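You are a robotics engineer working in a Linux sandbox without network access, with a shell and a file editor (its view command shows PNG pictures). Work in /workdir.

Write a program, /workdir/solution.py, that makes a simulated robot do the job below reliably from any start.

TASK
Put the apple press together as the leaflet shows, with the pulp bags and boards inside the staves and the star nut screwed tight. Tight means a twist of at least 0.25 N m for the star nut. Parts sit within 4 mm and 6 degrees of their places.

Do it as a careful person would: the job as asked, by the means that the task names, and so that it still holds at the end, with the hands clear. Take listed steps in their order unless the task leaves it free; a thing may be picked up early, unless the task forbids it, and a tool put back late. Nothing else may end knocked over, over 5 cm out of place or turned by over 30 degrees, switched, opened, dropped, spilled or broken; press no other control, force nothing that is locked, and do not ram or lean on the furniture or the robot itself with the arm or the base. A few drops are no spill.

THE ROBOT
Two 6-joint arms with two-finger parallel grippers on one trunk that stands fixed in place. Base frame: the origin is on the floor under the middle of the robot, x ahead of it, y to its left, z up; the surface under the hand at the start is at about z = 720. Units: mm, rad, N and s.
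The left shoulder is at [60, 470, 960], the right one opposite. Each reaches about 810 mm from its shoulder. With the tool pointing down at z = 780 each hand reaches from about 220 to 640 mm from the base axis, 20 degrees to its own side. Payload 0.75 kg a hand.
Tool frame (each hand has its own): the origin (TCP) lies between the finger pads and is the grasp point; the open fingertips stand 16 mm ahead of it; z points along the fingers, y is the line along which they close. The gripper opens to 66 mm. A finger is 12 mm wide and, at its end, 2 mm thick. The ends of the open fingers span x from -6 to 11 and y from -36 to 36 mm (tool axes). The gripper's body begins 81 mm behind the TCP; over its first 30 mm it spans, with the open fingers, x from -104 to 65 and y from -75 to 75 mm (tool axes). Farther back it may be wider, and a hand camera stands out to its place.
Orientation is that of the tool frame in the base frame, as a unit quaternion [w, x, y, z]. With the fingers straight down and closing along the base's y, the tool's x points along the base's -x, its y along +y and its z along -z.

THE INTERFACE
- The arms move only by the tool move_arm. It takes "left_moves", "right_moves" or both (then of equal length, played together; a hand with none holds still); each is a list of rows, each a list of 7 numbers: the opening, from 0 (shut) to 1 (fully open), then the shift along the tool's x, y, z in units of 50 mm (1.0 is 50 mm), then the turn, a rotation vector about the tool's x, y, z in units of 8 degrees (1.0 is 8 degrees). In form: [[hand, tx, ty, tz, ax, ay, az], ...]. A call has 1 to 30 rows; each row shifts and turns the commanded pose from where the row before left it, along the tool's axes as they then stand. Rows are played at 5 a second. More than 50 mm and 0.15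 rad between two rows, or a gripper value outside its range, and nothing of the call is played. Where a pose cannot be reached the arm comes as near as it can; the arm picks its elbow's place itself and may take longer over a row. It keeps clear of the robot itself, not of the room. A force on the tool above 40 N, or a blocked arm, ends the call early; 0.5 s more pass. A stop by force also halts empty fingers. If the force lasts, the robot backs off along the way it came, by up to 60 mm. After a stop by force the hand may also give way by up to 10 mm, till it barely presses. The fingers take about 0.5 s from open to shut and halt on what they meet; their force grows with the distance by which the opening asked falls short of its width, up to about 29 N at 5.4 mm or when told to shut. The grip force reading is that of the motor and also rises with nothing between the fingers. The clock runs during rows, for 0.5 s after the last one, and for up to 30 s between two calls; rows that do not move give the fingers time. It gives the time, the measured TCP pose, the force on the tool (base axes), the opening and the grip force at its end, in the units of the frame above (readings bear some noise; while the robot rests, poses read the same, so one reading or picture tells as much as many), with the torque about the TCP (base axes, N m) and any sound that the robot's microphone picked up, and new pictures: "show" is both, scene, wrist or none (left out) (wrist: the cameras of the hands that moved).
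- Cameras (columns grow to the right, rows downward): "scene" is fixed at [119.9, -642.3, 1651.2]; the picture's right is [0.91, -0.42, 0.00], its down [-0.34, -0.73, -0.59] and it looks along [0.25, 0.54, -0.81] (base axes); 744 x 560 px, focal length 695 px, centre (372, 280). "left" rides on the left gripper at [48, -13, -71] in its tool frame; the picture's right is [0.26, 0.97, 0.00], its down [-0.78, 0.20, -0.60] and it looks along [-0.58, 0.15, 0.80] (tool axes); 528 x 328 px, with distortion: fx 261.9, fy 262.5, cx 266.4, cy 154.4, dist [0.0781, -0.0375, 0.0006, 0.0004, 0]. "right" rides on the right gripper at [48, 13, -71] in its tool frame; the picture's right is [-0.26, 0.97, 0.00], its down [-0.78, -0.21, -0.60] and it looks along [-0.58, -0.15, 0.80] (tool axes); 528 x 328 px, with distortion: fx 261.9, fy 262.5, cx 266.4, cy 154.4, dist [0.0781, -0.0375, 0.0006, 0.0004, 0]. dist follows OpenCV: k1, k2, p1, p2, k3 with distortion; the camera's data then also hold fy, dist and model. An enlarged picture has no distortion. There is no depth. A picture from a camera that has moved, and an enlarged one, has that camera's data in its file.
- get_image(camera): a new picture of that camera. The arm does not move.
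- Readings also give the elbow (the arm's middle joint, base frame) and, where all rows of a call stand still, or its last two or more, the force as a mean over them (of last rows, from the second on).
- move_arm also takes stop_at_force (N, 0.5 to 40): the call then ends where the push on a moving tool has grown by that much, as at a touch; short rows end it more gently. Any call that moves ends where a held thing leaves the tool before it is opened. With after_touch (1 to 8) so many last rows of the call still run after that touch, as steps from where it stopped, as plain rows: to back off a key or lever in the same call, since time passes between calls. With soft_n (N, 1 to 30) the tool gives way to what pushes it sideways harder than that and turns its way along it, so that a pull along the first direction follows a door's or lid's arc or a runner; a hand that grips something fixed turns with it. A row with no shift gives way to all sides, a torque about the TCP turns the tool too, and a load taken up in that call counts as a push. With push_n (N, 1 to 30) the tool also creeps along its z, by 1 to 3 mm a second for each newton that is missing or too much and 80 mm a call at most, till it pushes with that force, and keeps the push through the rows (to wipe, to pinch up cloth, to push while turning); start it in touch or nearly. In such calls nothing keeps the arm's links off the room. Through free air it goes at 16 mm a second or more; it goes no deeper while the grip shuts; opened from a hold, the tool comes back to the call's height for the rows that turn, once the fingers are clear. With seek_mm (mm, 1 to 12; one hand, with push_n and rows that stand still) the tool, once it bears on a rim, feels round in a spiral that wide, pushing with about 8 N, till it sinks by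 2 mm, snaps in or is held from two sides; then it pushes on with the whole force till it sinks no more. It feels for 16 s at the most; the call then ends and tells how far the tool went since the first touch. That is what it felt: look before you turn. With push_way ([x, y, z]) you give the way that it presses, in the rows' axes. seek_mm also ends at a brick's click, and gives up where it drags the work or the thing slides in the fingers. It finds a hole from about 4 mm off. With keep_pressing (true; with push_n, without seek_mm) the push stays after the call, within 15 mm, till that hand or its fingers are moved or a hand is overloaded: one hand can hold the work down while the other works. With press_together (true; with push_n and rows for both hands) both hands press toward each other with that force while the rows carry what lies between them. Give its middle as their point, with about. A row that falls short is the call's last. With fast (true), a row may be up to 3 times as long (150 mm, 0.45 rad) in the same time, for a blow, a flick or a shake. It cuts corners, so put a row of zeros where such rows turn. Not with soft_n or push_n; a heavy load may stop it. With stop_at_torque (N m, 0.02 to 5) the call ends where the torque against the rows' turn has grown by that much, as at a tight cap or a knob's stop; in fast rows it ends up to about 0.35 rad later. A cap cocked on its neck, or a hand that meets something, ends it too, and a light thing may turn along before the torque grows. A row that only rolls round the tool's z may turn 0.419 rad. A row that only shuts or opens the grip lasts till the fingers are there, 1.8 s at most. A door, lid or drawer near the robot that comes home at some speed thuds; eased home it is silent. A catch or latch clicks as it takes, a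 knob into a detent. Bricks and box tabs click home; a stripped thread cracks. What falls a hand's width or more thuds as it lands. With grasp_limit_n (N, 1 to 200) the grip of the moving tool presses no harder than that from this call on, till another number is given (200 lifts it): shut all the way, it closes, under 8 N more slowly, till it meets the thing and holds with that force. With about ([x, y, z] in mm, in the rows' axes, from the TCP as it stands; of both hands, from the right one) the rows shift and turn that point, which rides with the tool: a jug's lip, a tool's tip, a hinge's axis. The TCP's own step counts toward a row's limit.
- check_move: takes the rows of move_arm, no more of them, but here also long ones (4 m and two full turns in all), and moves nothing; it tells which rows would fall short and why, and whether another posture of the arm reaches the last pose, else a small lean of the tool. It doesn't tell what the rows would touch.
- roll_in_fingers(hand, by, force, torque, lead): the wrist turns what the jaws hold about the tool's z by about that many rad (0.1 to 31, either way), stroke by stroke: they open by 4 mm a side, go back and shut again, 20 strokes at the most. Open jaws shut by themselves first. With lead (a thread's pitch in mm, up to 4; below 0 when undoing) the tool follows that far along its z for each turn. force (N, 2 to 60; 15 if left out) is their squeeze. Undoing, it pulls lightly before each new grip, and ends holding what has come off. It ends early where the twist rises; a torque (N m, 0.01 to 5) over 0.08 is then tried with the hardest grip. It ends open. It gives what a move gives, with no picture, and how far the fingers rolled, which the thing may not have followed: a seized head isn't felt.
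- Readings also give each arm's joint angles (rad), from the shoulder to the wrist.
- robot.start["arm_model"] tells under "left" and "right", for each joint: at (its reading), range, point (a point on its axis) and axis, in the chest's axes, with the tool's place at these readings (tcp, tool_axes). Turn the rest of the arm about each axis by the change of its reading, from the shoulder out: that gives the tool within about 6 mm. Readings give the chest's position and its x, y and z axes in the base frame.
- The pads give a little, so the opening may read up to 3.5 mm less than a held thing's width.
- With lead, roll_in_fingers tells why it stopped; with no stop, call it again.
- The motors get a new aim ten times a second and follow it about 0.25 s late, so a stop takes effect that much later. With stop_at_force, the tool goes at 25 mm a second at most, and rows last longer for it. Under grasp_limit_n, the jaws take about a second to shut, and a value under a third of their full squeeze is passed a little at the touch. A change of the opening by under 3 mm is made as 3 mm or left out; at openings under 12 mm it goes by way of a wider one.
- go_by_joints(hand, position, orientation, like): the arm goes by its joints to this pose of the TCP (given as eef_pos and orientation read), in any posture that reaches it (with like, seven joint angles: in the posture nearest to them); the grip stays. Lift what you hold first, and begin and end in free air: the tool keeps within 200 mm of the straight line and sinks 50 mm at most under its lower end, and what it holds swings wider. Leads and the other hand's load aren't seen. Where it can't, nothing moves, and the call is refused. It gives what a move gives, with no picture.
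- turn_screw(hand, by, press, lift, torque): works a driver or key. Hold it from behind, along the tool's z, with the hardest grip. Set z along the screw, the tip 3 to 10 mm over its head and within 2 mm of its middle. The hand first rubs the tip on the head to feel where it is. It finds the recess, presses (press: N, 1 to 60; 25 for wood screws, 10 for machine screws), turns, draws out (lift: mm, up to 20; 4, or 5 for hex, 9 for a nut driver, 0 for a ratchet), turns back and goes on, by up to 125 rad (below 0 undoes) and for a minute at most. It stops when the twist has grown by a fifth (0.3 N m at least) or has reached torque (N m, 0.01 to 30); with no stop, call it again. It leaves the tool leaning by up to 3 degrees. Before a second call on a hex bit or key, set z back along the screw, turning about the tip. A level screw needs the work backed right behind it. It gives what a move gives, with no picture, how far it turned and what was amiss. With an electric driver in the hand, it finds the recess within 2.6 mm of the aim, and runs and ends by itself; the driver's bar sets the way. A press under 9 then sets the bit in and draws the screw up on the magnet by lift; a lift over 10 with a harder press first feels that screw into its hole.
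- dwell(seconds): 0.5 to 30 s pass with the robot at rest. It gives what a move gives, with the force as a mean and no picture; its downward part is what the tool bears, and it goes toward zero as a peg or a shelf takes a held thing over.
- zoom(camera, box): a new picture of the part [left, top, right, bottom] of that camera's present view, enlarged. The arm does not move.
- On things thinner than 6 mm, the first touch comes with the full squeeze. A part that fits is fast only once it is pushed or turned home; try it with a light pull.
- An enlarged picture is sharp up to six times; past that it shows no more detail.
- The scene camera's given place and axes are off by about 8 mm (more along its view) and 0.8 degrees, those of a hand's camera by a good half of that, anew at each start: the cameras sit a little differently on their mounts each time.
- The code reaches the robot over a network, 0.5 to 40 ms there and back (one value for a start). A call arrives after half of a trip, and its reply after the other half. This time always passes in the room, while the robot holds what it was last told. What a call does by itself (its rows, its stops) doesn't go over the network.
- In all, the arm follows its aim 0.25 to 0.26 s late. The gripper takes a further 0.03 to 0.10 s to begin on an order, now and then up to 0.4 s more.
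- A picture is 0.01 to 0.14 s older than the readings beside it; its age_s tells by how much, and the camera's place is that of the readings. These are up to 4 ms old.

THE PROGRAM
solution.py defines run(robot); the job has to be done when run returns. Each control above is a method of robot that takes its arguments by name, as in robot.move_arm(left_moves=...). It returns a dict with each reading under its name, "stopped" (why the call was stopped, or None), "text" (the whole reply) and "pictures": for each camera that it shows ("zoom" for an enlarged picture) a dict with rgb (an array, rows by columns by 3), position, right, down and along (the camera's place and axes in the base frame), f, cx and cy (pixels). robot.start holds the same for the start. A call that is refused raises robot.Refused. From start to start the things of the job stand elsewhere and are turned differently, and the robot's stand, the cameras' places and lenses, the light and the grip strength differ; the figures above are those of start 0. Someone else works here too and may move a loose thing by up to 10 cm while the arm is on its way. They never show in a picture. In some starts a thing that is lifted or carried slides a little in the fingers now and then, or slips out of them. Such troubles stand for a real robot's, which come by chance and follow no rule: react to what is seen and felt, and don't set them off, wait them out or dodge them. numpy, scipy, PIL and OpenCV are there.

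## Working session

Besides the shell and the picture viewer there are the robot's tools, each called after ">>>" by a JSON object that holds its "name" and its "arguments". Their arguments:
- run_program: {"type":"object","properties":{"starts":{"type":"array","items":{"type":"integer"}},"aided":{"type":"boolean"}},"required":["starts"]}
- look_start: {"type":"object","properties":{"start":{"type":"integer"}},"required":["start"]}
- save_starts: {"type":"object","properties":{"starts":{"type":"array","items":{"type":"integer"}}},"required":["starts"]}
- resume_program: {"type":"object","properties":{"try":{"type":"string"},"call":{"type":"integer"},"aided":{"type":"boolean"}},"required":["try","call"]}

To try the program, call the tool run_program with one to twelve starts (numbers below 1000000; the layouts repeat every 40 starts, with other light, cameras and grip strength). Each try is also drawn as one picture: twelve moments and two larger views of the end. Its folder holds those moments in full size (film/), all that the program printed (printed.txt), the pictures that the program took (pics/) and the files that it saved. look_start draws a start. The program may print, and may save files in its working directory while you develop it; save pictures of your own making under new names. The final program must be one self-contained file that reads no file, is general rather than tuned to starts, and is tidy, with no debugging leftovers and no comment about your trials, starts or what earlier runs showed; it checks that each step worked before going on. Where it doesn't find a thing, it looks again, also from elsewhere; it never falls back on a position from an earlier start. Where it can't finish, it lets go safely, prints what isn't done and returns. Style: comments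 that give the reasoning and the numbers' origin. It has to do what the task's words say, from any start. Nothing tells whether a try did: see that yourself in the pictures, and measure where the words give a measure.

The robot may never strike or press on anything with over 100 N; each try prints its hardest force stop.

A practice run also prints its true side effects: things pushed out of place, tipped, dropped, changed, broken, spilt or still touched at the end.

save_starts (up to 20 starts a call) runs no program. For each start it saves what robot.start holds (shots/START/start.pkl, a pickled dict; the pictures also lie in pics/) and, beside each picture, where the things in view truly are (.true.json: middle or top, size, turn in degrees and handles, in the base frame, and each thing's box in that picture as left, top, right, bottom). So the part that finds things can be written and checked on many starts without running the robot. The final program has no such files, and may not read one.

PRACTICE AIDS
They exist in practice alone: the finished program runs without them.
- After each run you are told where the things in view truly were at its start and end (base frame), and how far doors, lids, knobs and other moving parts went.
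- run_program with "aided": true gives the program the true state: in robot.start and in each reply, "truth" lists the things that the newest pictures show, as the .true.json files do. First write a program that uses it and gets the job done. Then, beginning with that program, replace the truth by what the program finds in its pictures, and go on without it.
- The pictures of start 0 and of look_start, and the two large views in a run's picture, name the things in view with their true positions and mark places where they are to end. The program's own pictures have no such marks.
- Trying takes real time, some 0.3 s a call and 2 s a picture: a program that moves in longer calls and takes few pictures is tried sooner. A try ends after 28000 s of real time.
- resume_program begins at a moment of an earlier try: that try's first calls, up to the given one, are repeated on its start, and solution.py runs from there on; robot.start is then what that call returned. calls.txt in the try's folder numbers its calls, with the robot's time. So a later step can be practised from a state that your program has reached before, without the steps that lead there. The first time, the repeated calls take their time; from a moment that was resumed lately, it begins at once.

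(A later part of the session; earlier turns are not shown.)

```bash
cd /workdir; cat src/p72_survey.py
```

```text
# ------------------------------------------------------------------ survey

WORK_AREA = np.array([190, 740, -680, 600])     # x from, to, y from, to: the table as far as an arm reaches
# Round the rim and on the spindle's top; a camera that has these in view sees the whole pan.
PAN_POINTS = np.r_[ring(circle(92, 16), 46), [[0, 0, SPINDLE_TOP]]]
SPOUT_POINTS = np.array([[0, -99, 30], [0, -104, 28], [0, -109, 24]])
PAN_DOUBT = spread((25, 25, 0.3), (0.03, 0.03, 5))      # it stands flat on the table
LIKE_ENOUGH = 0.33      # close up, parts come to a likeness of 0.45 to 0.8, and grain and shadows to under 0.25


def samples(thing, T=None):
    """Some points all over a thing's surface, a little outside it; of the pan, those that parts do not cover."""
    if thing.kind is PAN:
        return apply(thing.T, PAN_POINTS)
    mesh = thing.kind.mesh
    some = slice(None, None, len(mesh.points) // 40 + 1)
    return apply(thing.T if T is None else T, mesh.points[some] + 0.5 * mesh.outward[some])


def centre(thing):
    return apply(thing.T, thing.kind.mesh.middle)


class Survey(Cell):
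    """Finding the pan, calibrating on it, and finding everything else."""

    def __init__(self, robot):
        super().__init__(robot)
        self.pan = None
        self.probe = Thing(self.belief, PAN, np.eye(4), spread(1, 1))      # stands in for candidates

    def nearest_arm(self, point):
        return min(self.arms, key=lambda arm: np.linalg.norm(point - shoulder(arm.sign)))

    def weigh(self, kind, T, doubt, pictures):
        """Fit a candidate: its likeness and its pose."""
        self.probe.kind = kind
        self.probe.put(T, doubt)
        fit = Fit(self.probe, pictures, self.bodies())
        return fit.likeness, fit.T

    # The pan is the landmark for everything else.

    def find_pan(self):
        for arm in sorted(self.arms, key=lambda a: abs(a.tool[1, 3])):
            self.go(arm, HOME)
        for x, y in ((430, -30), (430, -30), (400, -220), (400, 160), (560, -30)):
            arm = self.arms[y < 0] if abs(y) > 100 else self.arms[self.random.integers(2)]
            q = self.viewpoint(arm, np.array([[x, y, TABLE + 40]]), (380, 430), (62, 88))
            if q is not None:
                self.go(arm, q)
                pictures = [self.picture(arm.camera)]
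                weighed = [self.weigh(PAN, T, spread((6, 6, 0.3), (0.03, 0.03, 8)), pictures)
                           for T in search(PAN, pictures, WORK_AREA, TABLE, 5)]
                value, T = max(weighed, key=lambda w: w[0], default=(0, None))
                if value > LIKE_ENOUGH:
                    self.pan = self.add(PAN, shift(*T[:2, 3], TABLE) @ turn(Z, heading(T)), PAN_DOUBT)
                    return
        raise Stuck("the pan was not found")

    def calibrate(self):
        """Show the pan to each hand's camera from all sorts of postures."""
        views = []
        for arm in sorted(self.arms, key=lambda a: -effort(a.q, HOME)):
            been = [arm.q]

            def sameness(_, q):
                distance = np.min([np.linalg.norm((q - b) * [2, 2, 2, 1, 1.5, 0.7], axis=1) for b in been], 0)
                return -2.5 * np.minimum(distance, 1.8)

            for elevation in ((65, 88), (50, 70), (30, 50), (55, 80), (30, 50), (40, 60)):
                points = samples(self.pan)
                q = self.viewpoint(arm, points, (240, 380), elevation, sameness, 0.75)
                if q is not None:
                    self.go(arm, q)
                    been.append(q)
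                    views.append((self.picture(arm.camera, points, 35), [a.reading for a in self.arms]))
                    self.sight_pan([views[-1][0]])
            self.go(arm, HOME)
        # The first fits began degrees off, where errors do not add up linearly.  So all are done again.
        now = [a.reading for a in self.arms]
        for owner in self.arms + [a.camera for a in self.arms]:
            self.belief.restart(owner.block, np.diag(owner.doubt ** 2))
        self.pan.put(self.pan.T, PAN_DOUBT)
        good = []
        for picture, readings in views + [(None, now)]:
            for arm, reading in zip(self.arms, readings):
                arm.arrive(reading)
            if picture and self.sight_pan([picture]):
                good.append(picture.freeze())
        if any(sum(p.camera is a.camera for p in good) < 3 for a in self.arms):
            raise Stuck("the arms could not be calibrated on the pan")
        self.find_spout(good)

    def sight_pan(self, pictures):
        """Correct cameras and arms by the pan, where these pictures show enough of it."""
        fit = self.fit(self.pan, pictures)
        good = fit.amount > 40 and fit.likeness > 0.3 and fit.surprise < 9
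        if good:
            fit.accept()
        return good

    def find_spout(self, pictures):
        """Turn the pan's frame by whole pockets till its -y is where something red sticks out from the rim."""
        ways = [self.pan.T @ turn(Z, rad(30 * k)) for k in range(12)]
        red = []
        for T in ways:
            points = apply(T, SPOUT_POINTS)
            red.append(np.mean([0] + [v for p in pictures for v in p.colour_map("red")[
                p.whole(p.pixels(apply(inv(p.T), points)))][self.outside_pan(p, points)]]))
        order = np.argsort(red)
        if red[order[-1]] < red[order[-2]] + 0.15:
            raise Stuck("the pan's spout was not made out")
        self.pan.relabel(turn(Z, rad(30 * order[-1])))

    def outside_pan(self, picture, points):
        """Which points a picture shows against something else than the pan."""
        eye = picture.T[:3, 3]
        beyond = points + (points - eye) * ((points[:, 2] - TABLE - 10) / (eye[2] - points[:, 2]))[:, None]
        return unhidden(picture, beyond, self.bodies())

    # The loose things.

    def cover(self, region, times):
        """Wide pictures, frozen, that show each place in a region so many times."""
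        places = np.stack(np.meshgrid(np.arange(*region[:2], 45.0), np.arange(*region[2:], 45.0), TABLE + 25),
                          -1).reshape(-1, 3)
        places = places[np.linalg.norm(places - centre(self.pan), axis=1) > 110]
        lacking, pictures, eyes = np.full(len(places), float(times)), [], [np.zeros(3)]
        near = np.linalg.norm(places[:, None] - places, axis=2) < 130

        def sameness(T, _):
            return -np.minimum(np.min([np.linalg.norm(T[:, :3, 3] - e, axis=1) for e in eyes], 0), 150) / 100

        for arm in sorted(self.arms, key=lambda a: -effort(a.q, HOME)):
            mine = np.array([self.nearest_arm(p) is arm for p in places])
            for _ in range(3 * times):
                worst = np.argmax(near @ (lacking * mine))
                if near[worst] @ (lacking * mine) < 5:
                    break
                some = near[worst] & (lacking > 0)
                q = self.viewpoint(arm, places[some], (300, 420), (48, 85), sameness, 0.7)
                if q is None:
                    lacking[some] *= 0.4
                    continue
                self.go(arm, q)
                pictures.append(self.picture(arm.camera))
                self.sight_pan(pictures[-1:])
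                eyes.append(pictures[-1].freeze().T[:3, 3])
                seen = unhidden(pictures[-1], places, self.bodies()) & (np.linalg.norm(places - eyes[-1], axis=1) < 540)
                lacking = np.maximum(lacking - seen, 0)
        return pictures

    def candidates(self, kind, pictures, region, count, level=(TABLE + BOARD_TOP) / 2):
        """Places in frozen pictures where a thing of this kind may be, as (likeness, pose), the surest first."""
        weighed = []
        for T in search(kind, pictures, region, level, count):
            middle = apply(T, kind.mesh.middle)
            near = [p for p in pictures if unhidden(p, middle[None], self.bodies())[0]]
            near = sorted(near, key=lambda p: np.linalg.norm(p.T[:3, 3] - middle) / p.f)[:4]
            if near:
                doubt = spread((6, 6, 0.5), (0.1, 0.1, 2)) if kind in (RACK, MAT, LEAFLET) else spread(4, 4)
                value, T = self.weigh(kind, T, doubt, near)
                weighed.append((value * (0.7 if len(near) == 1 else 1), T))
        return sorted(weighed, key=lambda w: -w[0])

    def vacant(self, kind, T):
        """Whether a thing could be at T without lying in another."""
        others = Placed([s for t in self.things if t.kind not in (MAT, TRAY) for s in t.solids()])
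        return Placed([(s, T) for s in kind.solids]).gap(others, 0) > -5

    def confirm(self, things):
        """Look closely at each thing from two directions.  Those that prove not to be there are returned."""
        looks = {t: [] for t in things}      # (direction, whether it was seen)

        def undecided():
            return [t for t in things if sum(ok for _, ok in looks[t]) < 2 and sum(not ok for _, ok in looks[t]) < 2]

        def novelty(thing, eyes):
            ways = eyes - centre(thing)
            ways = ways / np.linalg.norm(ways, axis=-1, keepdims=True)
            return np.min([np.linalg.norm(ways - way, axis=-1) for way, _ in looks[thing] + [(-Z, True)]], 0)

        while undecided():
            target = min(undecided(), key=lambda t: min(np.linalg.norm(centre(t) - a.tool[:3, 3]) for a in self.arms))
            arm, q = self.nearest_arm(centre(target)), None
            for share, far in ((0.9, 320), (0.6, 450)):
                q = q if q is not None else self.viewpoint(
                    arm, samples(target), (190, far), (35, 85),
                    lambda T, _: -4 * np.minimum(novelty(target, T[:, :3, 3]), 0.6), share, but=[target])
            if q is None:
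                looks[target].append((Z, False))
                continue
            self.go(arm, q)
            eye = arm.camera.T[:3, 3]
            for thing in undecided():
                bodies = self.bodies(but=[thing]) + self.robot_solids()
                if thing is target or (novelty(thing, eye) > 0.4 and np.linalg.norm(eye - centre(thing)) < 400 and
                                       self.in_sight(arm.camera.T, arm.camera, samples(thing), bodies) > 0.9):
                    pictures = [self.picture(arm.camera, samples(thing), 22)]
                    fit = self.fit(thing, pictures)
                    if thing.kind is HOOP and fit.likeness > LIKE_ENOUGH:
                        self.find_lugs(thing, fit)
                        fit = self.fit(thing, pictures)
                    looks[thing].append((unit(eye - centre(thing)), fit.likeness > LIKE_ENOUGH))
                    if fit.likeness > LIKE_ENOUGH:
                        fit.accept()
        false = [t for t in things if sum(ok for _, ok in looks[t]) < 2]
        for thing in things:
            if thing not in false:
                self.ground(thing)
        return false

    def ground(self, thing):
        """Where a thing seems to lie flat on the table or a work board, believe that it does."""
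        T, bottom = thing.T, apply(thing.T, thing.kind.mesh.corners)[:, 2].min()
        for rest, _ in thing.kind.rests:
            tipped = np.cross(T[:3, :3] @ rest[2, :3], Z)
            x, y, z = centre(thing)
            z -= apply(rest, thing.kind.mesh.middle)[2]
            level = TABLE if z < (TABLE + BOARD_TOP) / 2 else BOARD_TOP
            if np.linalg.norm(tipped) < rad(2.5) and abs(z - level) < 4 and abs(bottom - level) < 5:
                A = np.array([[0, 0, 1, y, -x, 0], [0, 0, 0, 1, 0, 0], [0, 0, 0, 0, 1, 0]]) @ thing.twist()
                H = np.diag(1 / np.square([0.4, rad(0.4), rad(0.4)]))
                return self.belief.learn(A, np.zeros((3, 3)), H, H @ [level - z, *tipped[:2]])

    def find_lugs(self, hoop, fit):
        """The band fits equally well at any turn and outweighs the lugs, so they are sought by themselves."""
        lugs, turns = Mesh(*LUGS), np.radians(np.arange(-90, 90, 2.0))
        support = np.zeros(len(turns))
        for picture, d in zip(fit.pictures, fit.delta.reshape(-1, 7)):
            for k, angle in enumerate(turns):
                o = Outline(picture, lugs, moved(fit.start, d) @ turn(Z, angle), picture.robot_solids)
                edges = picture.edge_maps(2)[(direction_bins(o.normals), *picture.whole(o.uv))]
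                red = picture.colour_map("red")[picture.whole(o.within)]
                support[k] += o.weights @ (edges + 0.3 * red) / (o.weights.sum() + 10)
        best = turns[np.argmax(support + 0.02 * (turns == 0))]
        if abs(best) > rad(3):
            hoop.relabel(turn(Z, best))
            hoop.loosen(spread(0, (0, 0, 2)), np.eye(4))

    def hunt(self, things, pictures, region):
        """Find these things in frozen pictures, and make sure of each.  Returns those that were not found."""
        self.things = [t for t in self.things if t not in things]
        kinds = dict.fromkeys(t.kind for t in things)
        places = {k: [T for value, T in self.candidates(k, pictures, region, 3 + 3 * sum(t.kind is k for t in things))
                      if value > 0.15] for k in kinds}
        missing = list(things)
        for _ in range(4):
            tried = []
            for thing in missing:
                places[thing.kind] = [T for T in places[thing.kind] if self.vacant(thing.kind, T)]
                if places[thing.kind]:
                    thing.put(places[thing.kind].pop(0), spread(4, 4))
                    self.things.append(thing)
                    tried.append(thing)
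            if not tried:
                break
            false = self.confirm(tried)
            self.things = [t for t in self.things if t not in false]
            missing = [t for t in missing if t not in self.things]
        return missing

    def find_leaflet(self):
        """It stands behind the pan, higher than anything else."""
        x, y = self.pan.T[:2, 3]
        pictures = []
        for arm in self.arms * 2:
            q = self.viewpoint(arm, np.array([[x + 250, y, TABLE + 110]]), (430, 600), (25, 55),
                               lambda T, _: -3 * T[:, 0, 2])
            if q is not None:
                self.go(arm, q)
                pictures.append(self.picture(arm.camera).freeze())
                self.go(arm, HOME)
            if len(pictures) > 1:
                for value, T in self.candidates(LEAFLET, pictures, (x + 150, x + 480, y - 300, y + 300), 4, TABLE)[:1]:
                    if value > LIKE_ENOUGH:
                        self.add(LEAFLET, T, spread(2, 1))
                        self.unexplored = UNEXPLORED[:1]
                        return
        raise Stuck("the leaflet was not found")

    def find_boards(self, pictures):
        """The bare work board, and the one with the staves.  Returns whether both are known now."""
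        if not self.all_of(TRAY):
            for value, T in self.candidates(RACK, pictures, WORK_AREA, 4, BOARD_TOP)[:1]:
                if value > 0.25:
                    self.add_rack(T, pictures)
        if self.all_of(TRAY) and not self.all_of(MAT):
            y = self.pan.T[1, 3]
            beyond = (WORK_AREA[2], y) if centre(self.all_of(TRAY)[0])[1] > y else (y, WORK_AREA[3])
            for value, T in self.candidates(MAT, pictures, (*WORK_AREA[:2], *beyond), 6, TABLE)[:1]:
                if value > 0.3:
                    self.add(MAT, T, spread(2, 1))
        return bool(self.all_of(MAT))

    def add_rack(self, T, pictures):
        def wooden(T):
            points = apply(T, ring(rectangle(100, 200) + [170, 0], 0))
            return np.mean([0] + [v for p in pictures for v in p.colour_map("beech")[
                p.whole(p.pixels(apply(inv(p.T), points)))][unhidden(p, points)]])

        # Shifted by one socket it would fit nearly as well, so those places are weighed too.
        near = sorted(pictures, key=lambda p: -unhidden(p, apply(T, RACK.mesh.corners)).sum())[:4]
        T = max((self.weigh(RACK, T @ shift(x, y), spread((2, 2, 0.5), (0.1, 0.1, 1)), near)
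                 for x, y in ((0, 0), (0, 44), (0, -44), (62, 0), (-62, 0))), key=lambda w: w[0])[1]
        # Its board goes on for 250 mm on one side of the staves.
        T = max((T, T @ turn(Z, math.pi)), key=wooden)
        self.add(TRAY, T, spread(1, 0.5))
        for socket in SOCKETS:
            self.add(STAVE, T @ socket, spread((1.5, 1.5, 1), (1, 1, 2)))

    def survey(self):
        self.find_pan()
        self.calibrate()
        self.find_leaflet()
        missing = [Thing(self.belief, kind, np.eye(4), spread(1, 1))
                   for kind in (HOOP, BAG, BAG, BLOCK, NUT, WASHER, BOARD, BOARD)]
        x, y = self.pan.T[:2, 3]
        # The parts are laid out within an arm's length of the pan; failing that, the whole table is searched.
        for region in (np.clip([x - 220, x + 200, y - 480, y + 440], WORK_AREA[[0, 0, 2, 2]], WORK_AREA[[1, 1, 3, 3]]),
                       WORK_AREA, WORK_AREA):
            pictures = self.cover(region, 3)
            complete = self.find_boards(pictures)
            missing = self.hunt(missing, pictures, WORK_AREA)
            if complete and not missing:
                self.unexplored = []
                return
        lost = [t.kind.name for t in missing] + [k.name for k in (TRAY, MAT) if not self.all_of(k)]
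        raise Stuck("not found: " + ", ".join(lost))
```

```bash
cd /workdir; cat src/p75_hands.py
```

```text
# ---------------------------------------------------------------- handling

class Lost(Exception):
    """A thing is not where it was thought to be, on the table or in the hand."""

    def __init__(self, thing):
        self.thing = thing


def misfit(thing, T):
    """How far (mm, degrees) a thing is from a pose, or from the nearest that its symmetry makes the same."""
    D = inv(T) @ thing.T
    period = GRASPS[thing.kind].period
    twist = 0 if thing.kind in (BLOCK, WASHER, NUT) else math.degrees(wrap(heading(D), period))
    off = centre(thing) - apply(T, thing.kind.mesh.middle)
    off[2] = max(abs(off[2]) - 2.5, 0)      # what it rests on sets its height, which pictures tell to 2.5 mm
    return np.array([np.linalg.norm(off), math.hypot(lean(D), twist)])


class Hands(Planner):
    """Taking things up and putting them down, under the eyes of all three cameras."""

    def __init__(self, robot):
        super().__init__(robot)
        self.sighted = {}       # each camera's pose when it was last corrected by the pan

    # Looking.

    def sees(self, camera, thing):
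        return self.in_sight(camera.T, camera, samples(thing), self.bodies(but=[thing]) + self.robot_solids())

    def pictures_of(self, thing):
        """New pictures from those cameras that have a thing in sight, each first corrected by the pan if it can be."""
        pictures = []
        for camera in self.cameras:
            if self.sees(camera, thing) > 0.2:
                fresh = camera in self.sighted and apart(camera.T, self.sighted[camera])[0] < 10
                if (thing is not self.pan and not fresh and self.sees(camera, self.pan) > 0.2
                        and self.sight_pan([self.picture(camera, samples(self.pan))])):
                    self.sighted[camera] = camera.T
                pictures.append(self.picture(camera, samples(thing), 14))
        return pictures

    def look(self, thing, doubts, about=None):
        """Fit a thing anew, allowing that it has moved by each of `doubts` in turn.  Returns whether it was seen.

        A wider doubt wins only by a clearly better fit, as it gives more room to a false one.
        """
        pictures = self.pictures_of(thing)
        if not pictures:
            return False
        about = shift(*thing.kind.mesh.middle) if about is None else about
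        before, best = self.belief.P.copy(), (LIKE_ENOUGH - 0.1, None, None)
        for doubt in doubts:
            thing.loosen(doubt, about, [t for t in self.things if t.seat and thing is self.pan])
            fit = self.fit(thing, pictures)
            if fit.likeness > best[0] + 0.05:
                best = fit.likeness, fit, self.belief.P
            self.belief.P = before.copy()
            if fit.likeness > 0.5 and fit.surprise < 4.5:
                break
        if best[1]:
            self.belief.P = best[2]
            best[1].accept()
        return bool(best[1])

    def look_in_hand(self, arm):
        """See how a thing sits in the fingers now: it can slide along the pads and turn between them."""
        thing = arm.load
        doubts = [spread((1, 0.2, 1), (0.3, 1.5, 0.3)), spread((4, 0.5, 4), (1.5, 6, 1.5)), spread((8, 1, 8), (4, 18, 4))]
        if arm.dropped:
            raise Lost(thing)
        return self.look(thing, doubts, inv(thing.local) @ shift(*PAD))

    def check_pan(self):
        """The pan stands free, so it may have been shifted with all that is in it."""
        shares = {camera: self.sees(camera, self.pan) for camera in self.cameras}
        if self.look(self.pan, [spread((mm, mm, 0), (0, 0, mm / 2)) for mm in (0.15, 3, 14)]):
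            self.sighted.update({camera: camera.T for camera in shares if shares[camera] > 0.2})
        elif max(shares.values()) > 0.5:
            raise Lost(self.pan)

    def watch(self, arm, points, postures, thing, anew=False):
        """Have the other hand's camera on these points of a thing, well clear of these postures of this arm.

        A held thing turns most easily about the line along which the fingers close, which shows best along that line.
        """
        other, closing = self.other(arm), arm.tool_at(postures[0])[:3, 1]
        avoid = Placed([s for q in postures for s in arm.with_load(q)])
        screens = arm.solids(postures[0])
        eye = other.camera.T
        if (not anew and np.linalg.norm(eye[:3, 3] - points.mean(0)) < 400 and abs(eye[:3, 2] @ closing) > 0.4
                and Placed(other.solids()).gap(avoid, 40) >= 40
                and self.in_sight(eye, other.camera, points, self.bodies([thing]) + screens + other.solids()) > 0.7):
            return

        def cost(T, _):
            sameness = np.maximum(0, 1 - np.linalg.norm(T[:, :3, 3] - eye[:3, 3], axis=1) / 150)
            return -2.5 * np.abs(T[:, :3, 2] @ closing) + 5 * anew * sameness

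        for share, far in ((0.85, 340), (0.6, 430), (0.35, 600)):
            q = self.viewpoint(other, points, (210, far), (10, 60), cost, share, [thing], avoid, screens)
            way = q is not None and self.route(other, other.q, q)
            if way:
                return other.follow(other.through(way))
        self.go(other, HOME)

    # Taking.

    def approach(self, arm, T):
        """Go to a tool pose, the other arm drawing back if it stands too near."""
        q, other = arm.joints_for(T), self.other(arm)
        if Placed(arm.with_load(q)).gap(Placed(other.solids()), 35) < 35:
            self.go(other, HOME)
        self.go(arm, q)

    def bring(self, arm, T, onward, point, within, tries):
        """Home in on the tool pose T till a point (tool axes) is so near its line towards the pose `onward`."""
        way = unit(onward[:3, 3] - T[:3, 3])
        for k in range(tries + 1):
            miss = apply(arm.tool, point) - apply(T, point)
            if (np.linalg.norm(np.cross(miss, way)) < within and abs(miss @ way) < 2.5) or k == tries:
                break
            arm.home_in(T, onward)

    def reach(self, transfer):
        """Bring the open fingers round a thing.  Returns False if it is no longer where the plan took it to be."""
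        arm, thing = transfer.arm, transfer.source.thing
        opening = min(transfer.width + 2 * transfer.source.room, FULL_OPENING)
        if abs(arm.opening - opening) > 3:
            arm.set_opening(opening)
        arm.anchor()
        self.approach(arm, thing.T @ transfer.grasp @ shift(z=-BACK))
        planned = thing.T
        if not self.look(thing, [spread((1, 1, 0.3), (0.3, 0.3, 1)), spread((6, 6, 1), (1, 1, 8))]):
            raise Lost(thing)
        if (np.array(apart(thing.T, planned)) > (6, 8)).any():
            return False
        tool = thing.T @ transfer.grasp
        # The hand is put in line while its fingertips are still short of the thing, and once more round it.
        for short, within in ((26, 1.5), (0, 2.0)):
            arm.glide(tool @ shift(z=-short), speed=0.35)
            self.bring(arm, tool @ shift(z=-short), tool @ shift(z=10), PAD, within, 3)
        return True

    def take(self, transfer):
        arm, berth, thing = transfer.arm, transfer.source, transfer.source.thing
        if not self.reach(transfer):
            return False
        if not arm.pinch(transfer.width):
            self.let_go(arm, transfer.width + 2 * berth.room)
            raise Lost(thing)
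        self.hold(arm, thing)
        arm.glide(*[w @ arm.tool for w in berth.way], speed=0.35)
        return True

    def hold(self, arm, thing):
        """The pads centre the thing and turn it square to them; along them it may be anywhere near."""
        arm.load, arm.gripped = thing, arm.width
        thing.put(thing.T, spread(0, 0), arm)
        thing.loosen(spread((2, 1.2, 2), (1.5, 3, 2)), inv(thing.local) @ shift(*PAD))

    # Putting down.

    def let_go(self, arm, opening):
        if arm.load:
            arm.load.put(arm.load.T, spread(1, 1))
        arm.load = None
        arm.set_opening(opening)
        arm.glide(arm.tool @ shift(z=-BACK), gain=0)

    def arrive(self, transfer):
        """Bring the held thing to just over the mouth of its berth.  Returns False if the plan no longer holds."""
        arm, berth, thing = transfer.arm, transfer.target, transfer.arm.load

        def tool(way):
            return way @ transfer.goal @ inv(thing.local)

        def steady():
            """Whether the thing is seen, and sits in the fingers much as the plan took it to."""
            if not self.look_in_hand(arm):
                self.watch(arm, points, postures, thing, anew=True)
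                if not self.look_in_hand(arm):
                    raise Lost(thing)
            return (np.array(apart(inv(thing.local), transfer.grasp)) < (4, 4)).all()

        low, high = berth.way[0], berth.way[-1]
        postures = [arm.joints_for(tool(w)) for w in berth.way + [shift(z=60) @ high]]
        postures += self.sweep(arm, tool(np.eye(4)), berth.stroke)
        points = np.r_[samples(thing, low @ transfer.goal), samples(thing, high @ transfer.goal)]
        self.watch(arm, points, postures, thing)
        planned = self.pan.T
        self.check_pan()
        if (np.array(apart(self.pan.T, planned)) > (0.8, 0.8)).any():
            return False
        self.approach(arm, tool(high))
        if not steady():
            return False
        arm.glide(*[tool(w) for w in berth.way[::-1]], speed=0.35, gain=0.4)
        if not steady():
            arm.glide(*[w @ inv(low) @ arm.tool for w in berth.way[1:]], speed=0.35, gain=0)
            return False
        self.bring(arm, tool(low), tool(np.eye(4)), thing.local[:3, 3], berth.seat.within if berth.seat else 3, 5)
        return True

    def sink(self, arm, goal, height):
        """Push the held thing down, by its command, till it would be so high over the pose `goal`."""
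        left = arm.load.T[2, 3] - goal[2, 3] - height
        if left > 0:
            arm.nudge(*[-Z * s for s in np.linspace(0, left, math.ceil(left / 3) + 1)[1:]])
        return arm.load.T[2, 3] - goal[2, 3]

    def enter(self, arm, goal, mouth):
        """Get the held thing through the mouth of its seat.  Returns whether it went in.

        Where it catches, the soft arm presses it on the rim with some 7 N while a small circle finds the opening.
        """
        height = self.sink(arm, goal, max(mouth - 11, 0))
        for radius in (2.5, 3.5):
            if height > mouth - 5.5:
                arm.nudge(*[radius * (rot(Z * rad(a)) @ X) for a in range(0, 361, 45)], np.zeros(3))
                height = arm.load.T[2, 3] - goal[2, 3]
        return height <= mouth - 5.5

    def wound(self, T, angle):
        """A pose turned clockwise about the spindle, following its thread."""
        return self.pan.T @ shift(z=-PITCH * angle / (2 * math.pi)) @ turn(Z, -angle) @ inv(self.pan.T) @ T

    def sweep(self, arm, T, angle):
        """Postures all through a stroke from the tool pose T, and drawn back from those."""
        return [arm.joints_for(self.wound(T, a) @ shift(z=z))
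                for a in np.arange(0, angle + 0.01, rad(30)) for z in (0, -BACK)]

    def wind(self, arm, T, angle, **options):
        """Take the tool from pose T round the spindle, 7 degrees a row."""
        poses = [self.wound(T, angle * share) for share in eased(abs(angle) / rad(7))]
        arm.follow(list(arm.joints_for(np.array(poses))), **options)

    def deliver(self, transfer, leeway):
        """Put the held thing down within `leeway` (mm, degrees) of its berth.  Returns False if it is still held."""
        arm, berth, thing, goal = transfer.arm, transfer.target, transfer.arm.load, transfer.goal
        if not self.arrive(transfer):
            return False
        mouth = berth.seat.mouth if berth.seat else 0
        if not mouth or self.enter(arm, goal, mouth):
            # Pressed hard, the arm would give way sideways and drag the thing along.
            if self.sink(arm, goal, -1.0) > 2.5 and mouth:
                self.sink(arm, goal, -2.0)
            if berth.stroke:
                self.wind(arm, shift(z=-2) @ goal @ inv(thing.local), berth.stroke, gain=0)
            if self.look_in_hand(arm) and (misfit(thing, goal) < leeway).all():
                self.let_go(arm, arm.gripped + 1 + 2 * berth.room)
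                return True
        rise = shift(z=goal[2, 3] - thing.T[2, 3])
        arm.glide(*[w @ rise @ arm.tool for w in berth.way], speed=0.3, gain=0)
        return False
```

```bash
cd /workdir; cat dev/harness.py dev/h_job.py dev/t_job.py dev/t_res.py dev/mk.sh dev/sub.py dev/build.py dev/d.py dev/m.py
```

```text
# ---- dev harness: call counter, log, overlays, checkpoints
import pickle,time,traceback,os,io,sys
np.set_printoptions(precision=2,suppress=True,linewidth=220)
class Counted:
    def __init__(s,r): s.r=r; s.n=0; s.start=r.start; s.Refused=r.Refused; s.truth=r.start.get('truth'); s.last=r.start
    def __getattr__(s,k):
        f=getattr(s.r,k)
        def g(**kw):
            s.n+=1; r=f(**kw); s.last=r
            if r.get('truth'): s.truth=r['truth']
            if r.get('stopped'): log('STOP',k,r['stopped'])
            return r
        return g
ROB=None; T0=time.time()
def log(*a):
    with open('log.txt','a') as f: print('%4d %5.0f'%(ROB.n if ROB else 0,(ROB.last.get('t') or 0) if ROB else 0),*['%.2f'%x if isinstance(x,float) else x for x in a],file=f)
def _statics():
    d={k:v for k,v in globals().items() if isinstance(v,(type,Kind,Mesh))}
    for k,v in list(d.items()):
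        if isinstance(v,Kind): d[k+'.mesh']=v.mesh
    for k in('UNEXPLORED','FINGERS','PALM','LIMBS'):
        for i,v in enumerate(globals()[k]): d[f'{k}{i}']=v
    for i,v in enumerate([s for st in STEPS for s in st]): d[f'SEAT{i}']=v
    d['robot']=ROB; return d
def checkpoint(obj,tag):
    ids={id(v):k for k,v in _statics().items()}
    class P(pickle.Pickler):
        def persistent_id(s,o): return ids.get(id(o))
    for a in obj.arms: a.reply={k:v for k,v in a.reply.items() if k!='pictures'}
    with open(f'ck_{ROB.n}.pkl','wb') as f: P(f).dump(obj)
    log('CHECKPOINT',tag)
def vec(arm,k): return np.array(arm.reply[arm.name+"_"+k])
def restore(path):
    d=_statics()
    class U(pickle.Unpickler):
        def persistent_load(s,k): return d[k]
    ROB.n=int(path.rsplit('_',1)[1][:-4]); return U(open(path,'rb')).load()
def overlay(p,items):
    im=p.rgb.copy()
    for o,col in items:
        for u in o.uv: cv2.circle(im,tuple(int(round(x*16)) for x in u),12,col,-1,cv2.LINE_AA,4)
    return im
_fit=Cell.fit; FITS=[0]
def _logfit(self,thing,pictures):
    f=_fit(self,thing,pictures); FITS[0]+=1; os.makedirs('dbg',exist_ok=True); d=difference(f.T,thing.T)
    log('  fit',FITS[0],thing.kind.name,''.join(p.camera.name[0] for p in pictures),'like %.2f score %.2f col %.2f n %.0f surp %.1f'%(f.likeness,f.score,f.colour,f.amount,f.surprise),'moved',d[:3],np.degrees(d[3:]))
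    for p,o in zip(pictures,f.outlines(f.delta)):
        cv2.imwrite('dbg/%04d_%03d_%s_%s.jpg'%(ROB.n,FITS[0],thing.kind.name.split()[0],p.camera.name[0]),overlay(p,[(o,(0,255,0))])[...,::-1])
    return f
Cell.fit=_logfit
def begin(robot):
    global ROB; ROB=Counted(robot); return ROB
def describe(c):
    for t in c.things:
        if t.kind is not STAVE: log(t.kind.name,centre(t),'z',t.T[2,3],'lean',lean(t.T),'yaw',math.degrees(heading(t.T)))
    for a in c.arms: log(a.name,'off',np.degrees(a.errors[:6]),'base',a.errors[24:],'cast',a.camera.cast)
def logged(cls,name,fmt):
    f=getattr(cls,name)
    def g(self,*a,**k):
        r=f(self,*a,**k); log(name,*fmt(self,r,*a,**k)); return r
    setattr(cls,name,g)
logged(Survey,'candidates',lambda s,r,kind,*a:(kind.name,' | '.join('%.2f (%.0f,%.0f) l%.0f'%(v,*apply(T,kind.mesh.middle)[:2],lean(T)) for v,T in r[:5])))
logged(Survey,'confirm',lambda s,r,things:([t.kind.name for t in things],'false:',[t.kind.name for t in r]))
_cover=Survey.cover
def _savecover(self,*a):
    r=_cover(self,*a); os.makedirs('dbg',exist_ok=True); log('cover',len(r))
    for i,p in enumerate(r): cv2.imwrite('dbg/%04d_cover%02d.jpg'%(ROB.n,i),p.rgb[...,::-1])
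    return r
Survey.cover=_savecover
# ---- dev: logging of the job's steps
def _seatname(s): return '%s%d'%(s.kind.name,round(math.degrees(heading(s.local))/30)%12) if s else 'station'
def rel(th,goal):
    d=difference(th.T,goal); R=goal[:3,:3]; return 'off',R.T@d[:3],np.degrees(R.T@d[3:])
logged(Planner,'order',lambda s,r,seats:[_seatname(x) for x in r])
logged(Planner,'plan',lambda s,r,seat,things,*a:(_seatname(seat),r.arm.name,'held' if r.source.thing.holder else centre(r.source.thing),'->',_seatname(r.target.seat),r.goal[:3,3],'cost',r.cost,'tilt %.0f'%(180-lean(r.grasp)),'w',float(r.width),'way',r.target.way[-1][:3,3]))
logged(Hands,'take',lambda s,r,t:(r,'width',float(t.arm.width),'of',float(t.width)))
logged(Hands,'arrive',lambda s,r,t:(r,*rel(t.arm.load,t.goal),'grasp off %.1f mm %.1f deg'%apart(inv(t.arm.load.local),t.grasp)))
logged(Hands,'enter',lambda s,r,arm,goal,m:(r,*rel(arm.load,goal),'F',vec(arm,'wrist_force')))
logged(Hands,'deliver',lambda s,r,t,*a:(r,*rel(t.source.thing,t.goal)))
logged(Hands,'sink',lambda s,r,arm,goal,h:(h,*rel(arm.load,goal),'F',vec(arm,'wrist_force')))
_br=Hands.bring
def _logbr(s,arm,T,on,pt,*a):
    m=lambda:T[:3,:3].T@(apply(arm.tool,pt)-apply(T,pt)); b=m(); n=ROB.n; _br(s,arm,T,on,pt,*a); log('bring (tool axes)',b,'->',m(),ROB.n-n)
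Hands.bring=_logbr
def truth_of(c,th):
    r=ROB.get_image(camera='scene'); tr=r.get('truth') or []; key=dict(bag='bag',board='board',stave='stave').get(th.kind.name,th.kind.name)
    T=[t for t in tr if key in t['name']]; pn=[t for t in tr if 'pan' in t['name']]
    if not T or not pn: return None
    P=shift(*pn[0]['centre'][:2],720)@turn(Z,rad(pn[0]['yaw']))@shift(0,11); near=apply(inv(c.pan.T),centre(th)); t=min(T,key=lambda t:np.linalg.norm(apply(inv(P),t['centre'])-near))
    d=apply(inv(P),t['centre'])-near
    return (d,t['yaw']-pn[0]['yaw'],t['tilt']) if np.linalg.norm(d)<25 else None
_fill=Job.fill
def _logfill(s,seat):
    _fill(s,seat); th=[t for t in s.things if t.seat is seat][0]
    log('FILLED',_seatname(seat),'misfit %.1f mm %.1f deg'%tuple(misfit(th,s.pan.T@seat.local)),*(['truth-belief',truth_of(s,th)] if ROB.truth else [])); checkpoint(s,_seatname(seat))
Job.fill=_logfill
_fa=Job.find_again
def _logfa(s,th): log('LOST',th.kind.name,centre(th),'held' if th.holder else ''); _fa(s,th); log('FOUND',th.kind.name,centre(th),'lean',lean(th.T))
Job.find_again=_logfa
def adopt(c):
    "an old checkpoint becomes a Job"
    c.__class__=Job
    for k,v in dict(shunned=[],sighted={},cameras=[c.scene]+[a.camera for a in c.arms]).items(): c.__dict__.setdefault(k,v)
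    for t in c.things+[c.probe]: t.__dict__.setdefault('seat',None)
    for a in c.arms: a.__dict__.setdefault('gripped',0.); a.__dict__.setdefault('command',forward(a.sign,a.aim))
    return c
_lg=Hands.let_go
def _loglg(s,arm,o):
    if not arm.load: log('let go of nothing, width',float(arm.width))
    _lg(s,arm,o)
Hands.let_go=_loglg
def sounds(arm): return [l for l in arm.reply['text'].splitlines() if 'sound' in l.lower() or 'hear' in l.lower()]
logged(Job,'follow_nut',lambda s,r,nut:(r,'yaw',math.degrees(heading(nut.T)),'lean',lean(nut.T),'pan',s.pan.T[:2,3],math.degrees(heading(s.pan.T))))
logged(Job,'screw',lambda s,r,nut:(r,))
_wi=Hands.wind
def _logwi(s,arm,T,a,**k):
    try: _wi(s,arm,T,a,**k)
    finally: log('wind %.0f got %.1f'%(math.degrees(a),math.degrees(heading(T@inv(arm.tool)))),'F',vec(arm,'wrist_force'),'T',vec(arm,'wrist_torque'),'w',float(arm.width),sounds(arm))
Hands.wind=_logwi
_cg=Counted.__getattr__
def _cget(s,k):
    f=_cg(s,k)
    def g(**kw):
        r=f(**kw); x=[l for l in r.get('text','').splitlines() if 'sound' in l.lower() or 'heard' in l.lower()]
        if x: log('SOUND',x)
        return r
    return g
Counted.__getattr__=_cget
_ro=Cell.route
def _logro(s,arm,q0,q1,*a):
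    g=[Placed(arm.with_load(q)).gap(Placed(s.other(arm).with_load(s.other(arm).q)),40) for q in(q0,q1)]
    if min(g)<25: log('CLOSE to other arm',arm.name,np.array(g))
    return _ro(s,arm,q0,q1,*a)
Cell.route=_logro
def run(robot):
    r=begin(robot); c=Job(r)
    try:
        for a in c.arms: a.anchor()
        c.survey(); describe(c); checkpoint(c,"surveyed"); _all=STEPS[:]
        for step in STEPS[:-1]:
            for seat in c.order(step): c.fill(seat)
    except Exception: log(traceback.format_exc()); print('FAILED',traceback.format_exc().splitlines()[-1])
    print('calls',r.n,'real',round(time.time()-T0),'cpu',round(time.process_time()),'seated',sum(t.seat is not None for t in c.things))
# resume: the checkpoint is chosen by matching the robot's readings
import glob
def pick(robot,pattern):
    for f in sorted(glob.glob(pattern),reverse=True):
        c=restore(f)
        if all(np.abs(a.reading-read_joints(robot.start,a.name)).max()<.01 for a in c.arms): log('restored',f); return adopt(c)
    c=adopt(restore(sorted(glob.glob(pattern))[-1])); log('readings differ')
    for a in c.arms: a.take(robot.start); a.anchor()
    return c
def run(robot):
    r=begin(robot); c=pick(robot,CK)
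    try:
        for step in STEPS[:UPTO]:
            for seat in c.order([s for s in step if all(t.seat is not s for t in c.things)]): c.fill(seat)
    except Exception: log(traceback.format_exc()); print('FAILED',traceback.format_exc().splitlines()[-1])
    print('calls',r.n,'real',round(time.time()-T0),'cpu',round(time.process_time()),'seated',sum(t.seat is not None for t in c.things))
#!/bin/bash
# dev/mk.sh 'checkpoint glob' UPTO [tail]
echo "CK='/workdir/runs/$1'; UPTO=$2" > /tmp/ck.py
cd /workdir && python dev/build.py dev/harness.py dev/h_job.py /tmp/ck.py dev/t_res.py $3
def sub(f,a,b):
    f='/workdir/'+f; s=open(f).read(); assert s.count(a)==1,(f,s.count(a),a); open(f,'w').write(s.replace(a,b))
def cut(f,a,z,b=''):
    "replace from the start of text a up to (not including) text z"
    f='/workdir/'+f; s=open(f).read(); i=s.index(a); j=s.index(z,i) if z else len(s); open(f,'w').write(s[:i]+b+s[j:])
import sys,glob
src=''.join(open(f).read() for f in sorted(glob.glob('/workdir/src/p*.py')))
for t in sys.argv[1:]: src+='\n\n'+open(t).read()
open('/workdir/solution.py','w').write(src); compile(src,'solution.py','exec'); print(src.count('\n'),'lines')
import glob,pickle,time,sys
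for f in sorted(glob.glob('/workdir/src/p*.py')): exec(compile(open(f).read(),f,'exec'))
from PIL import Image
np.set_printoptions(precision=2,suppress=True,linewidth=200)
def show(ims,cols=2,out='/tmp/v.png'):
    h=max(i.shape[0] for i in ims); w=max(i.shape[1] for i in ims); M=np.zeros((h*((len(ims)+cols-1)//cols),w*cols,3),np.uint8)
    for k,i in enumerate(ims): M[k//cols*h:k//cols*h+i.shape[0],k%cols*w:k%cols*w+i.shape[1]]=i
    Image.fromarray(M).save(out)
def draw(p,items,scale=1,col=(0,255,0),im=None,occl=True):
    if im is None: im=cv2.resize(p.rgb,None,fx=scale,fy=scale,interpolation=cv2.INTER_AREA if scale<1 else cv2.INTER_CUBIC)
    for k,(m,T) in enumerate(items):
        for u in Outline(p,m,T,(items[:k]+items[k+1:]+p.robot_solids) if occl else []).uv:
            cv2.circle(im,tuple(int(round(x*16)) for x in (u+.5)*scale-.5),10,col,-1,cv2.LINE_AA,4)
    return im
def label(im,t): cv2.putText(im,str(t),(4,16),0,.5,(0,0,0),3); cv2.putText(im,str(t),(4,16),0,.5,(255,255,255),1); return im
class R0: pass
def load(n,run='013'):
    D=pickle.load(open(f'/workdir/runs/{run}_start{n}/rec.pkl','rb')); r=R0(); r.start=D['start']; return Cell(r),D
def goto(c,d):
    for a,q,w in zip(c.arms,d['q'],d['w']): a.arrive(q); a.width=w
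    return Picture(dict(scene=c.scene,left=c.arms[0].camera,right=c.arms[1].camera)[d['cam']],d['data'],c.robot_solids())
def truepan(D): tp=[t for t in D['truth'] if 'pan' in t['name']][0]; return shift(*tp['centre'][:2],720)@turn(Z,rad(tp['yaw']))@shift(0,11)
STARTS=[0,1,2,4,6,7,13,15,17]
def truerack(D):
    S=[t for t in D['truth'] if 'stave' in t['name']]; c=np.array([t['centre'][:2] for t in S]); return shift(*(c.min(0)+c.max(0))/2,729)@turn(Z,rad(S[0]['yaw']+90))
def calibrated(n):
    c,D=load(n); P=truepan(D); K=truerack(D)
    pan=c.add(PAN,P,spread((.4,.4,.3),(.03,.03,.4))); rack=c.add(RACK,K,spread((1,1,.3),(.03,.03,.5)))
    for it in range(2):
        pics=[]
        for d in D['rec']:
            p=goto(c,d); p.tag=d['tag']
            for th in (pan,rack)[:it+1]:
                f=c.fit(th,[p])
                if f.score>0.4 and f.amount>40: f.accept()
            pics.append(p.freeze())
        if it==0:
            for o in c.arms+[a.camera for a in c.arms]+[c.scene]: c.belief.restart(o.block,np.diag(o.doubt**2))
            pan.put(P,spread((.4,.4,.3),(.03,.03,.4)))
    for p in pics: p.maps={}
    return c,D,pics
import json
def shot_truth(n):
    allt={}
    for cam in('scene','left','right'):
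        for t in json.load(open(f'/workdir/shots/{n}/pics/000_{cam}.true.json'))['things']: allt[(t['name'],tuple(t['centre']))]=t
    return dict(truth=list(allt.values()))
def blank(n):
    r=R0(); r.start=pickle.load(open(f'/workdir/shots/{n}/start.pkl','rb')); c=Cell(r); c.unexplored=[]; return c
def closeups():
    A=pickle.load(open('/workdir/runs/009_start0/cal.pkl','rb')); r=R0(); r.start=A['start']; c=Cell(r); P=shift(453,-40,720)@turn(Z,rad(-90)); out={}
    def go(d):
        for a in c.arms: a.arrive(read_joints(d['read'],a.name)); a.width=d['read'][a.name+'_width']
        return Picture(c.arms[d['side']=='right'].camera,d['pic'],c.robot_solids())
    pan=c.add(PAN,P,spread((.4,.4,.3),(.03,.03,.4)))
    for it in range(2):
        for d in A['D']:
            if d['what']=='pan':
                f=c.fit(pan,[go(d)])
                if f.score>.4: f.accept()
        if it==0:
            for o in c.arms+[a.camera for a in c.arms]: c.belief.restart(o.block,np.diag(o.doubt**2))
    for d in A['D']: out.setdefault(d['what'],[]).append(go(d).freeze())
    return c,out
def loadck(path):
    exec(open('/workdir/dev/harness.py').read().split('def overlay')[0],globals())
    global ROB
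    ROB=R0(); return restore(path)
# usage: python dev/m.py START  -> runs solution.py on the mock in /tmp/mock
import sys,os,shutil; n=int(sys.argv[1]); wd=f'/tmp/mock{n}'; shutil.rmtree(wd,ignore_errors=True); os.makedirs(wd); os.chdir(wd)
exec(compile(open('/workdir/solution.py').read(),'/workdir/solution.py','exec')); exec(open('/workdir/dev/mock.py').read())
COL.update(beech=(190,150,108),cream=(215,195,160))
K={k.name:k for k in list(globals().values()) if isinstance(k,Kind)}; lay=[]
for k,T in pickle.load(open(f'/workdir/dev/lay/{n}.pkl','rb')): lay.append((K[k],T))
P=[T for k,T in lay if k is PAN][0]; R=[T for k,T in lay if k is TRAY][0]
lay+=[(Kind('pan','red',[],[box(-4,4,-112,-92,22,32)]),P),(Kind('mat','beech',[],[box(-60,250,-135,135,-9,0)]),R)]
run(Mock(n,lay))
```

```bash
cd /workdir; tail -42 runs/037_start0/log.txt | cut -c1-200; cat dev/t_n4.py; ls runs/037_start0; nproc; free -g | head -2
```

```text
 930     0 follow_nut -3.33 yaw 141.14 lean 0.31 pan [448.9  -38.81] -86.86
 934     0   fit 83 nut lr like 0.67 score 0.80 col 0.73 n 249 surp 3.1 moved [-0.4  -0.38 -0.3 ] [-0.14  0.31 -0.22]
 937  1268 bring (tool axes) [1.48 1.54 3.44] -> [1.12 0.04 0.66] 2
 938  1269 bring (tool axes) [-0.8  -0.66 -1.03] -> [-0.8  -0.66 -1.03] 0
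 939  1270 T0 [ 0.21 -0.59 -0.15]
 940  1271 wind 4 got 1.0 F [ 8.5  7.4 -3.6] T [0.11 0.44 0.63] w 49.10 []
 941  1272 wind 4 got -1.2 F [10.   8.9 -0.7] T [-0.05  0.54  1.02] w 49.10 []
 942  1273 wind 4 got -2.3 F [11.5  8.9 -2.7] T [0.03 0.53 1.21] w 49.40 []
 944     0   fit 84 pan sl like 0.31 score 0.59 col 0.70 n 598 surp 1.6 moved [-0.01  0.   -0.  ] [-0.    0.   -0.03]
 944     0   fit 85 pan sl like 0.30 score 0.59 col 0.70 n 599 surp 1.7 moved [-0.04 -0.01 -0.  ] [-0.    0.   -0.12]
 944     0   fit 86 pan sl like 0.30 score 0.59 col 0.70 n 599 surp 1.6 moved [-0.02 -0.01 -0.  ] [-0.   0.  -0.1]
 944     0 pan [448.89 -38.8 ] -86.89
 945  1274 wind 4 got -3.2 F [11.1  9.2 -3.1] T [-0.04  0.48  1.34] w 49.70 []
 946  1276 wind 4 got -4.1 F [ 7.8  5.  -5.7] T [0.04 0.13 1.38] w 50.20 []
 947  1276 wind 4 got -3.2 F [11.4  8.4 -0.6] T [-0.13  0.36  1.26] w 51.50 []
 949     0   fit 87 pan sl like 0.32 score 0.59 col 0.68 n 620 surp 1.7 moved [-0.01 -0.01 -0.01] [-0.    0.   -0.04]
 949     0   fit 88 pan sl like 0.32 score 0.60 col 0.69 n 615 surp 1.6 moved [-0.   -0.04 -0.01] [-0.    0.   -0.05]
 949     0   fit 89 pan sl like 0.32 score 0.60 col 0.69 n 615 surp 1.6 moved [ 0.   -0.04 -0.01] [-0.    0.   -0.03]
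 949     0 pan [448.87 -38.81] -86.93
 950  1278 wind 4 got -3.6 F [11.   7.9 -4.9] T [0.07 0.33 1.35] w 52.00 []
 951  1279 wind 4 got -3.3 F [ 6.3  3.  -6. ] T [0.16 0.2  1.37] w 52.50 []
 952  1280 wind 4 got -3.3 F [ 5.1  1.8 -6.7] T [0.24 0.14 1.25] w 52.80 []
 954     0   fit 90 pan sl like 0.07 score 0.41 col 0.56 n 640 surp 1.5 moved [-0.06 -0.21  0.  ] [-0.   -0.    0.03]
 954     0   fit 91 pan sl like 0.29 score 0.57 col 0.66 n 626 surp 2.0 moved [-0.56 -3.62 -0.  ] [-0.    0.   -1.69]
 954     0   fit 92 pan sl like 0.32 score 0.59 col 0.65 n 623 surp 1.4 moved [-0.59 -3.6  -0.  ] [-0.    0.   -4.26]
 954     0 pan [448.32 -42.43] -88.62
 955  1281 wind 4 got -2.6 F [-3.7 -6.4  0. ] T [0.19 0.08 1.1 ] w 53.30 []
 956  1282 wind 4 got -2.2 F [ 3.3 -0.8 -1.8] T [0.18 0.41 1.13] w 53.80 []
 957  1283 wind 4 got 1.0 F [ 5.9  3.6 -0.3] T [-0.11  0.08  0.54] w 52.80 []
 959     0   fit 93 pan sl like 0.07 score 0.42 col 0.57 n 648 surp 2.0 moved [-0.09 -0.29 -0.  ] [ 0.   -0.    0.05]
 959     0   fit 94 pan sl like 0.23 score 0.56 col 0.63 n 660 surp 1.8 moved [ 1.21 -3.29 -0.  ] [0.   0.   0.43]
 959     0   fit 95 pan sl like 0.27 score 0.57 col 0.65 n 659 surp 1.6 moved [ 1.23 -3.33 -0.  ] [-0.    0.   -3.13]
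 959     0 pan [448.32 -42.43] -88.62
 960  1284 wind 4 got 2.4 F [ 6.7  3.4 -1.3] T [0.06 0.04 0.38] w 51.20 []
 961  1286 wind 4 got 2.2 F [ 5.4 -1.1 -1.6] T [ 0.35 -0.01  0.49] w 50.20 []
 964     0   fit 96 pan sl like 0.07 score 0.38 col 0.50 n 648 surp 1.4 moved [-0.09 -0.17  0.  ] [-0.   -0.   -0.09]
 964     0   fit 97 pan sl like 0.21 score 0.54 col 0.61 n 673 surp 2.5 moved [ 2.56 -5.88 -0.01] [-0.    0.   -0.55]
 964     0   fit 98 pan sl like 0.28 score 0.57 col 0.63 n 682 surp 1.3 moved [ 2.6  -5.9  -0.01] [-0.    0.   -4.55]
 967     0   fit 99 nut slr like 0.36 score 0.69 col 0.84 n 233 surp 6.9 moved [ 2.08 -4.85  1.3 ] [-0.43 -0.15  2.65]
 967     0   fit 100 nut slr like 0.37 score 0.69 col 0.84 n 231 surp 5.6 moved [ 2.11 -5.42  0.97] [-0.55  0.02  2.48]
 967     0 follow_nut -2.43 yaw 121.84 lean 0.24 pan [448.27 -42.34] -88.62
 967     0 let go of nothing, width 66.00
def run(robot):
    r=begin(robot); c=pick(robot,CK)
    try:
        c.fill(NUT_SEAT); nut=c.all_of(NUT)[0]; c.tighten(); c.follow_nut(nut)
        # explore: how does the twist grow from here?
        berth=Berth(c,nut,nut.T,[],8.5,0,stroke=rad(60)); g=Transfer(c.arms,[(berth,Held(nut,berth.grasps))]); arm=g.arm; c.reach(g); arm.pinch(49); tool=nut.T@g.grasp
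        log('T0',vec(arm,'wrist_torque'))
        for k in range(14):
            c.wind(arm,c.wound(tool,rad(4*k)),rad(4),gain=0)
            if k%3==2: c.check_pan(); log('pan',c.pan.T[:2,3],math.degrees(heading(c.pan.T)))
        arm.set_opening(66); nut.put(c.wound(nut.T,rad(20)),spread(1,(1,1,15))); c.follow_nut(nut); c.let_go(arm,66)
    except Exception: log(traceback.format_exc()); print('FAILED',traceback.format_exc().splitlines()[-1])
calls.txt
ck_795.pkl
dbg
film
film.png
log.txt
pics
printed.txt
solution.py
2
               total        used        free      shared  buff/cache   available
Mem:               3           0           3           0           0           3
```

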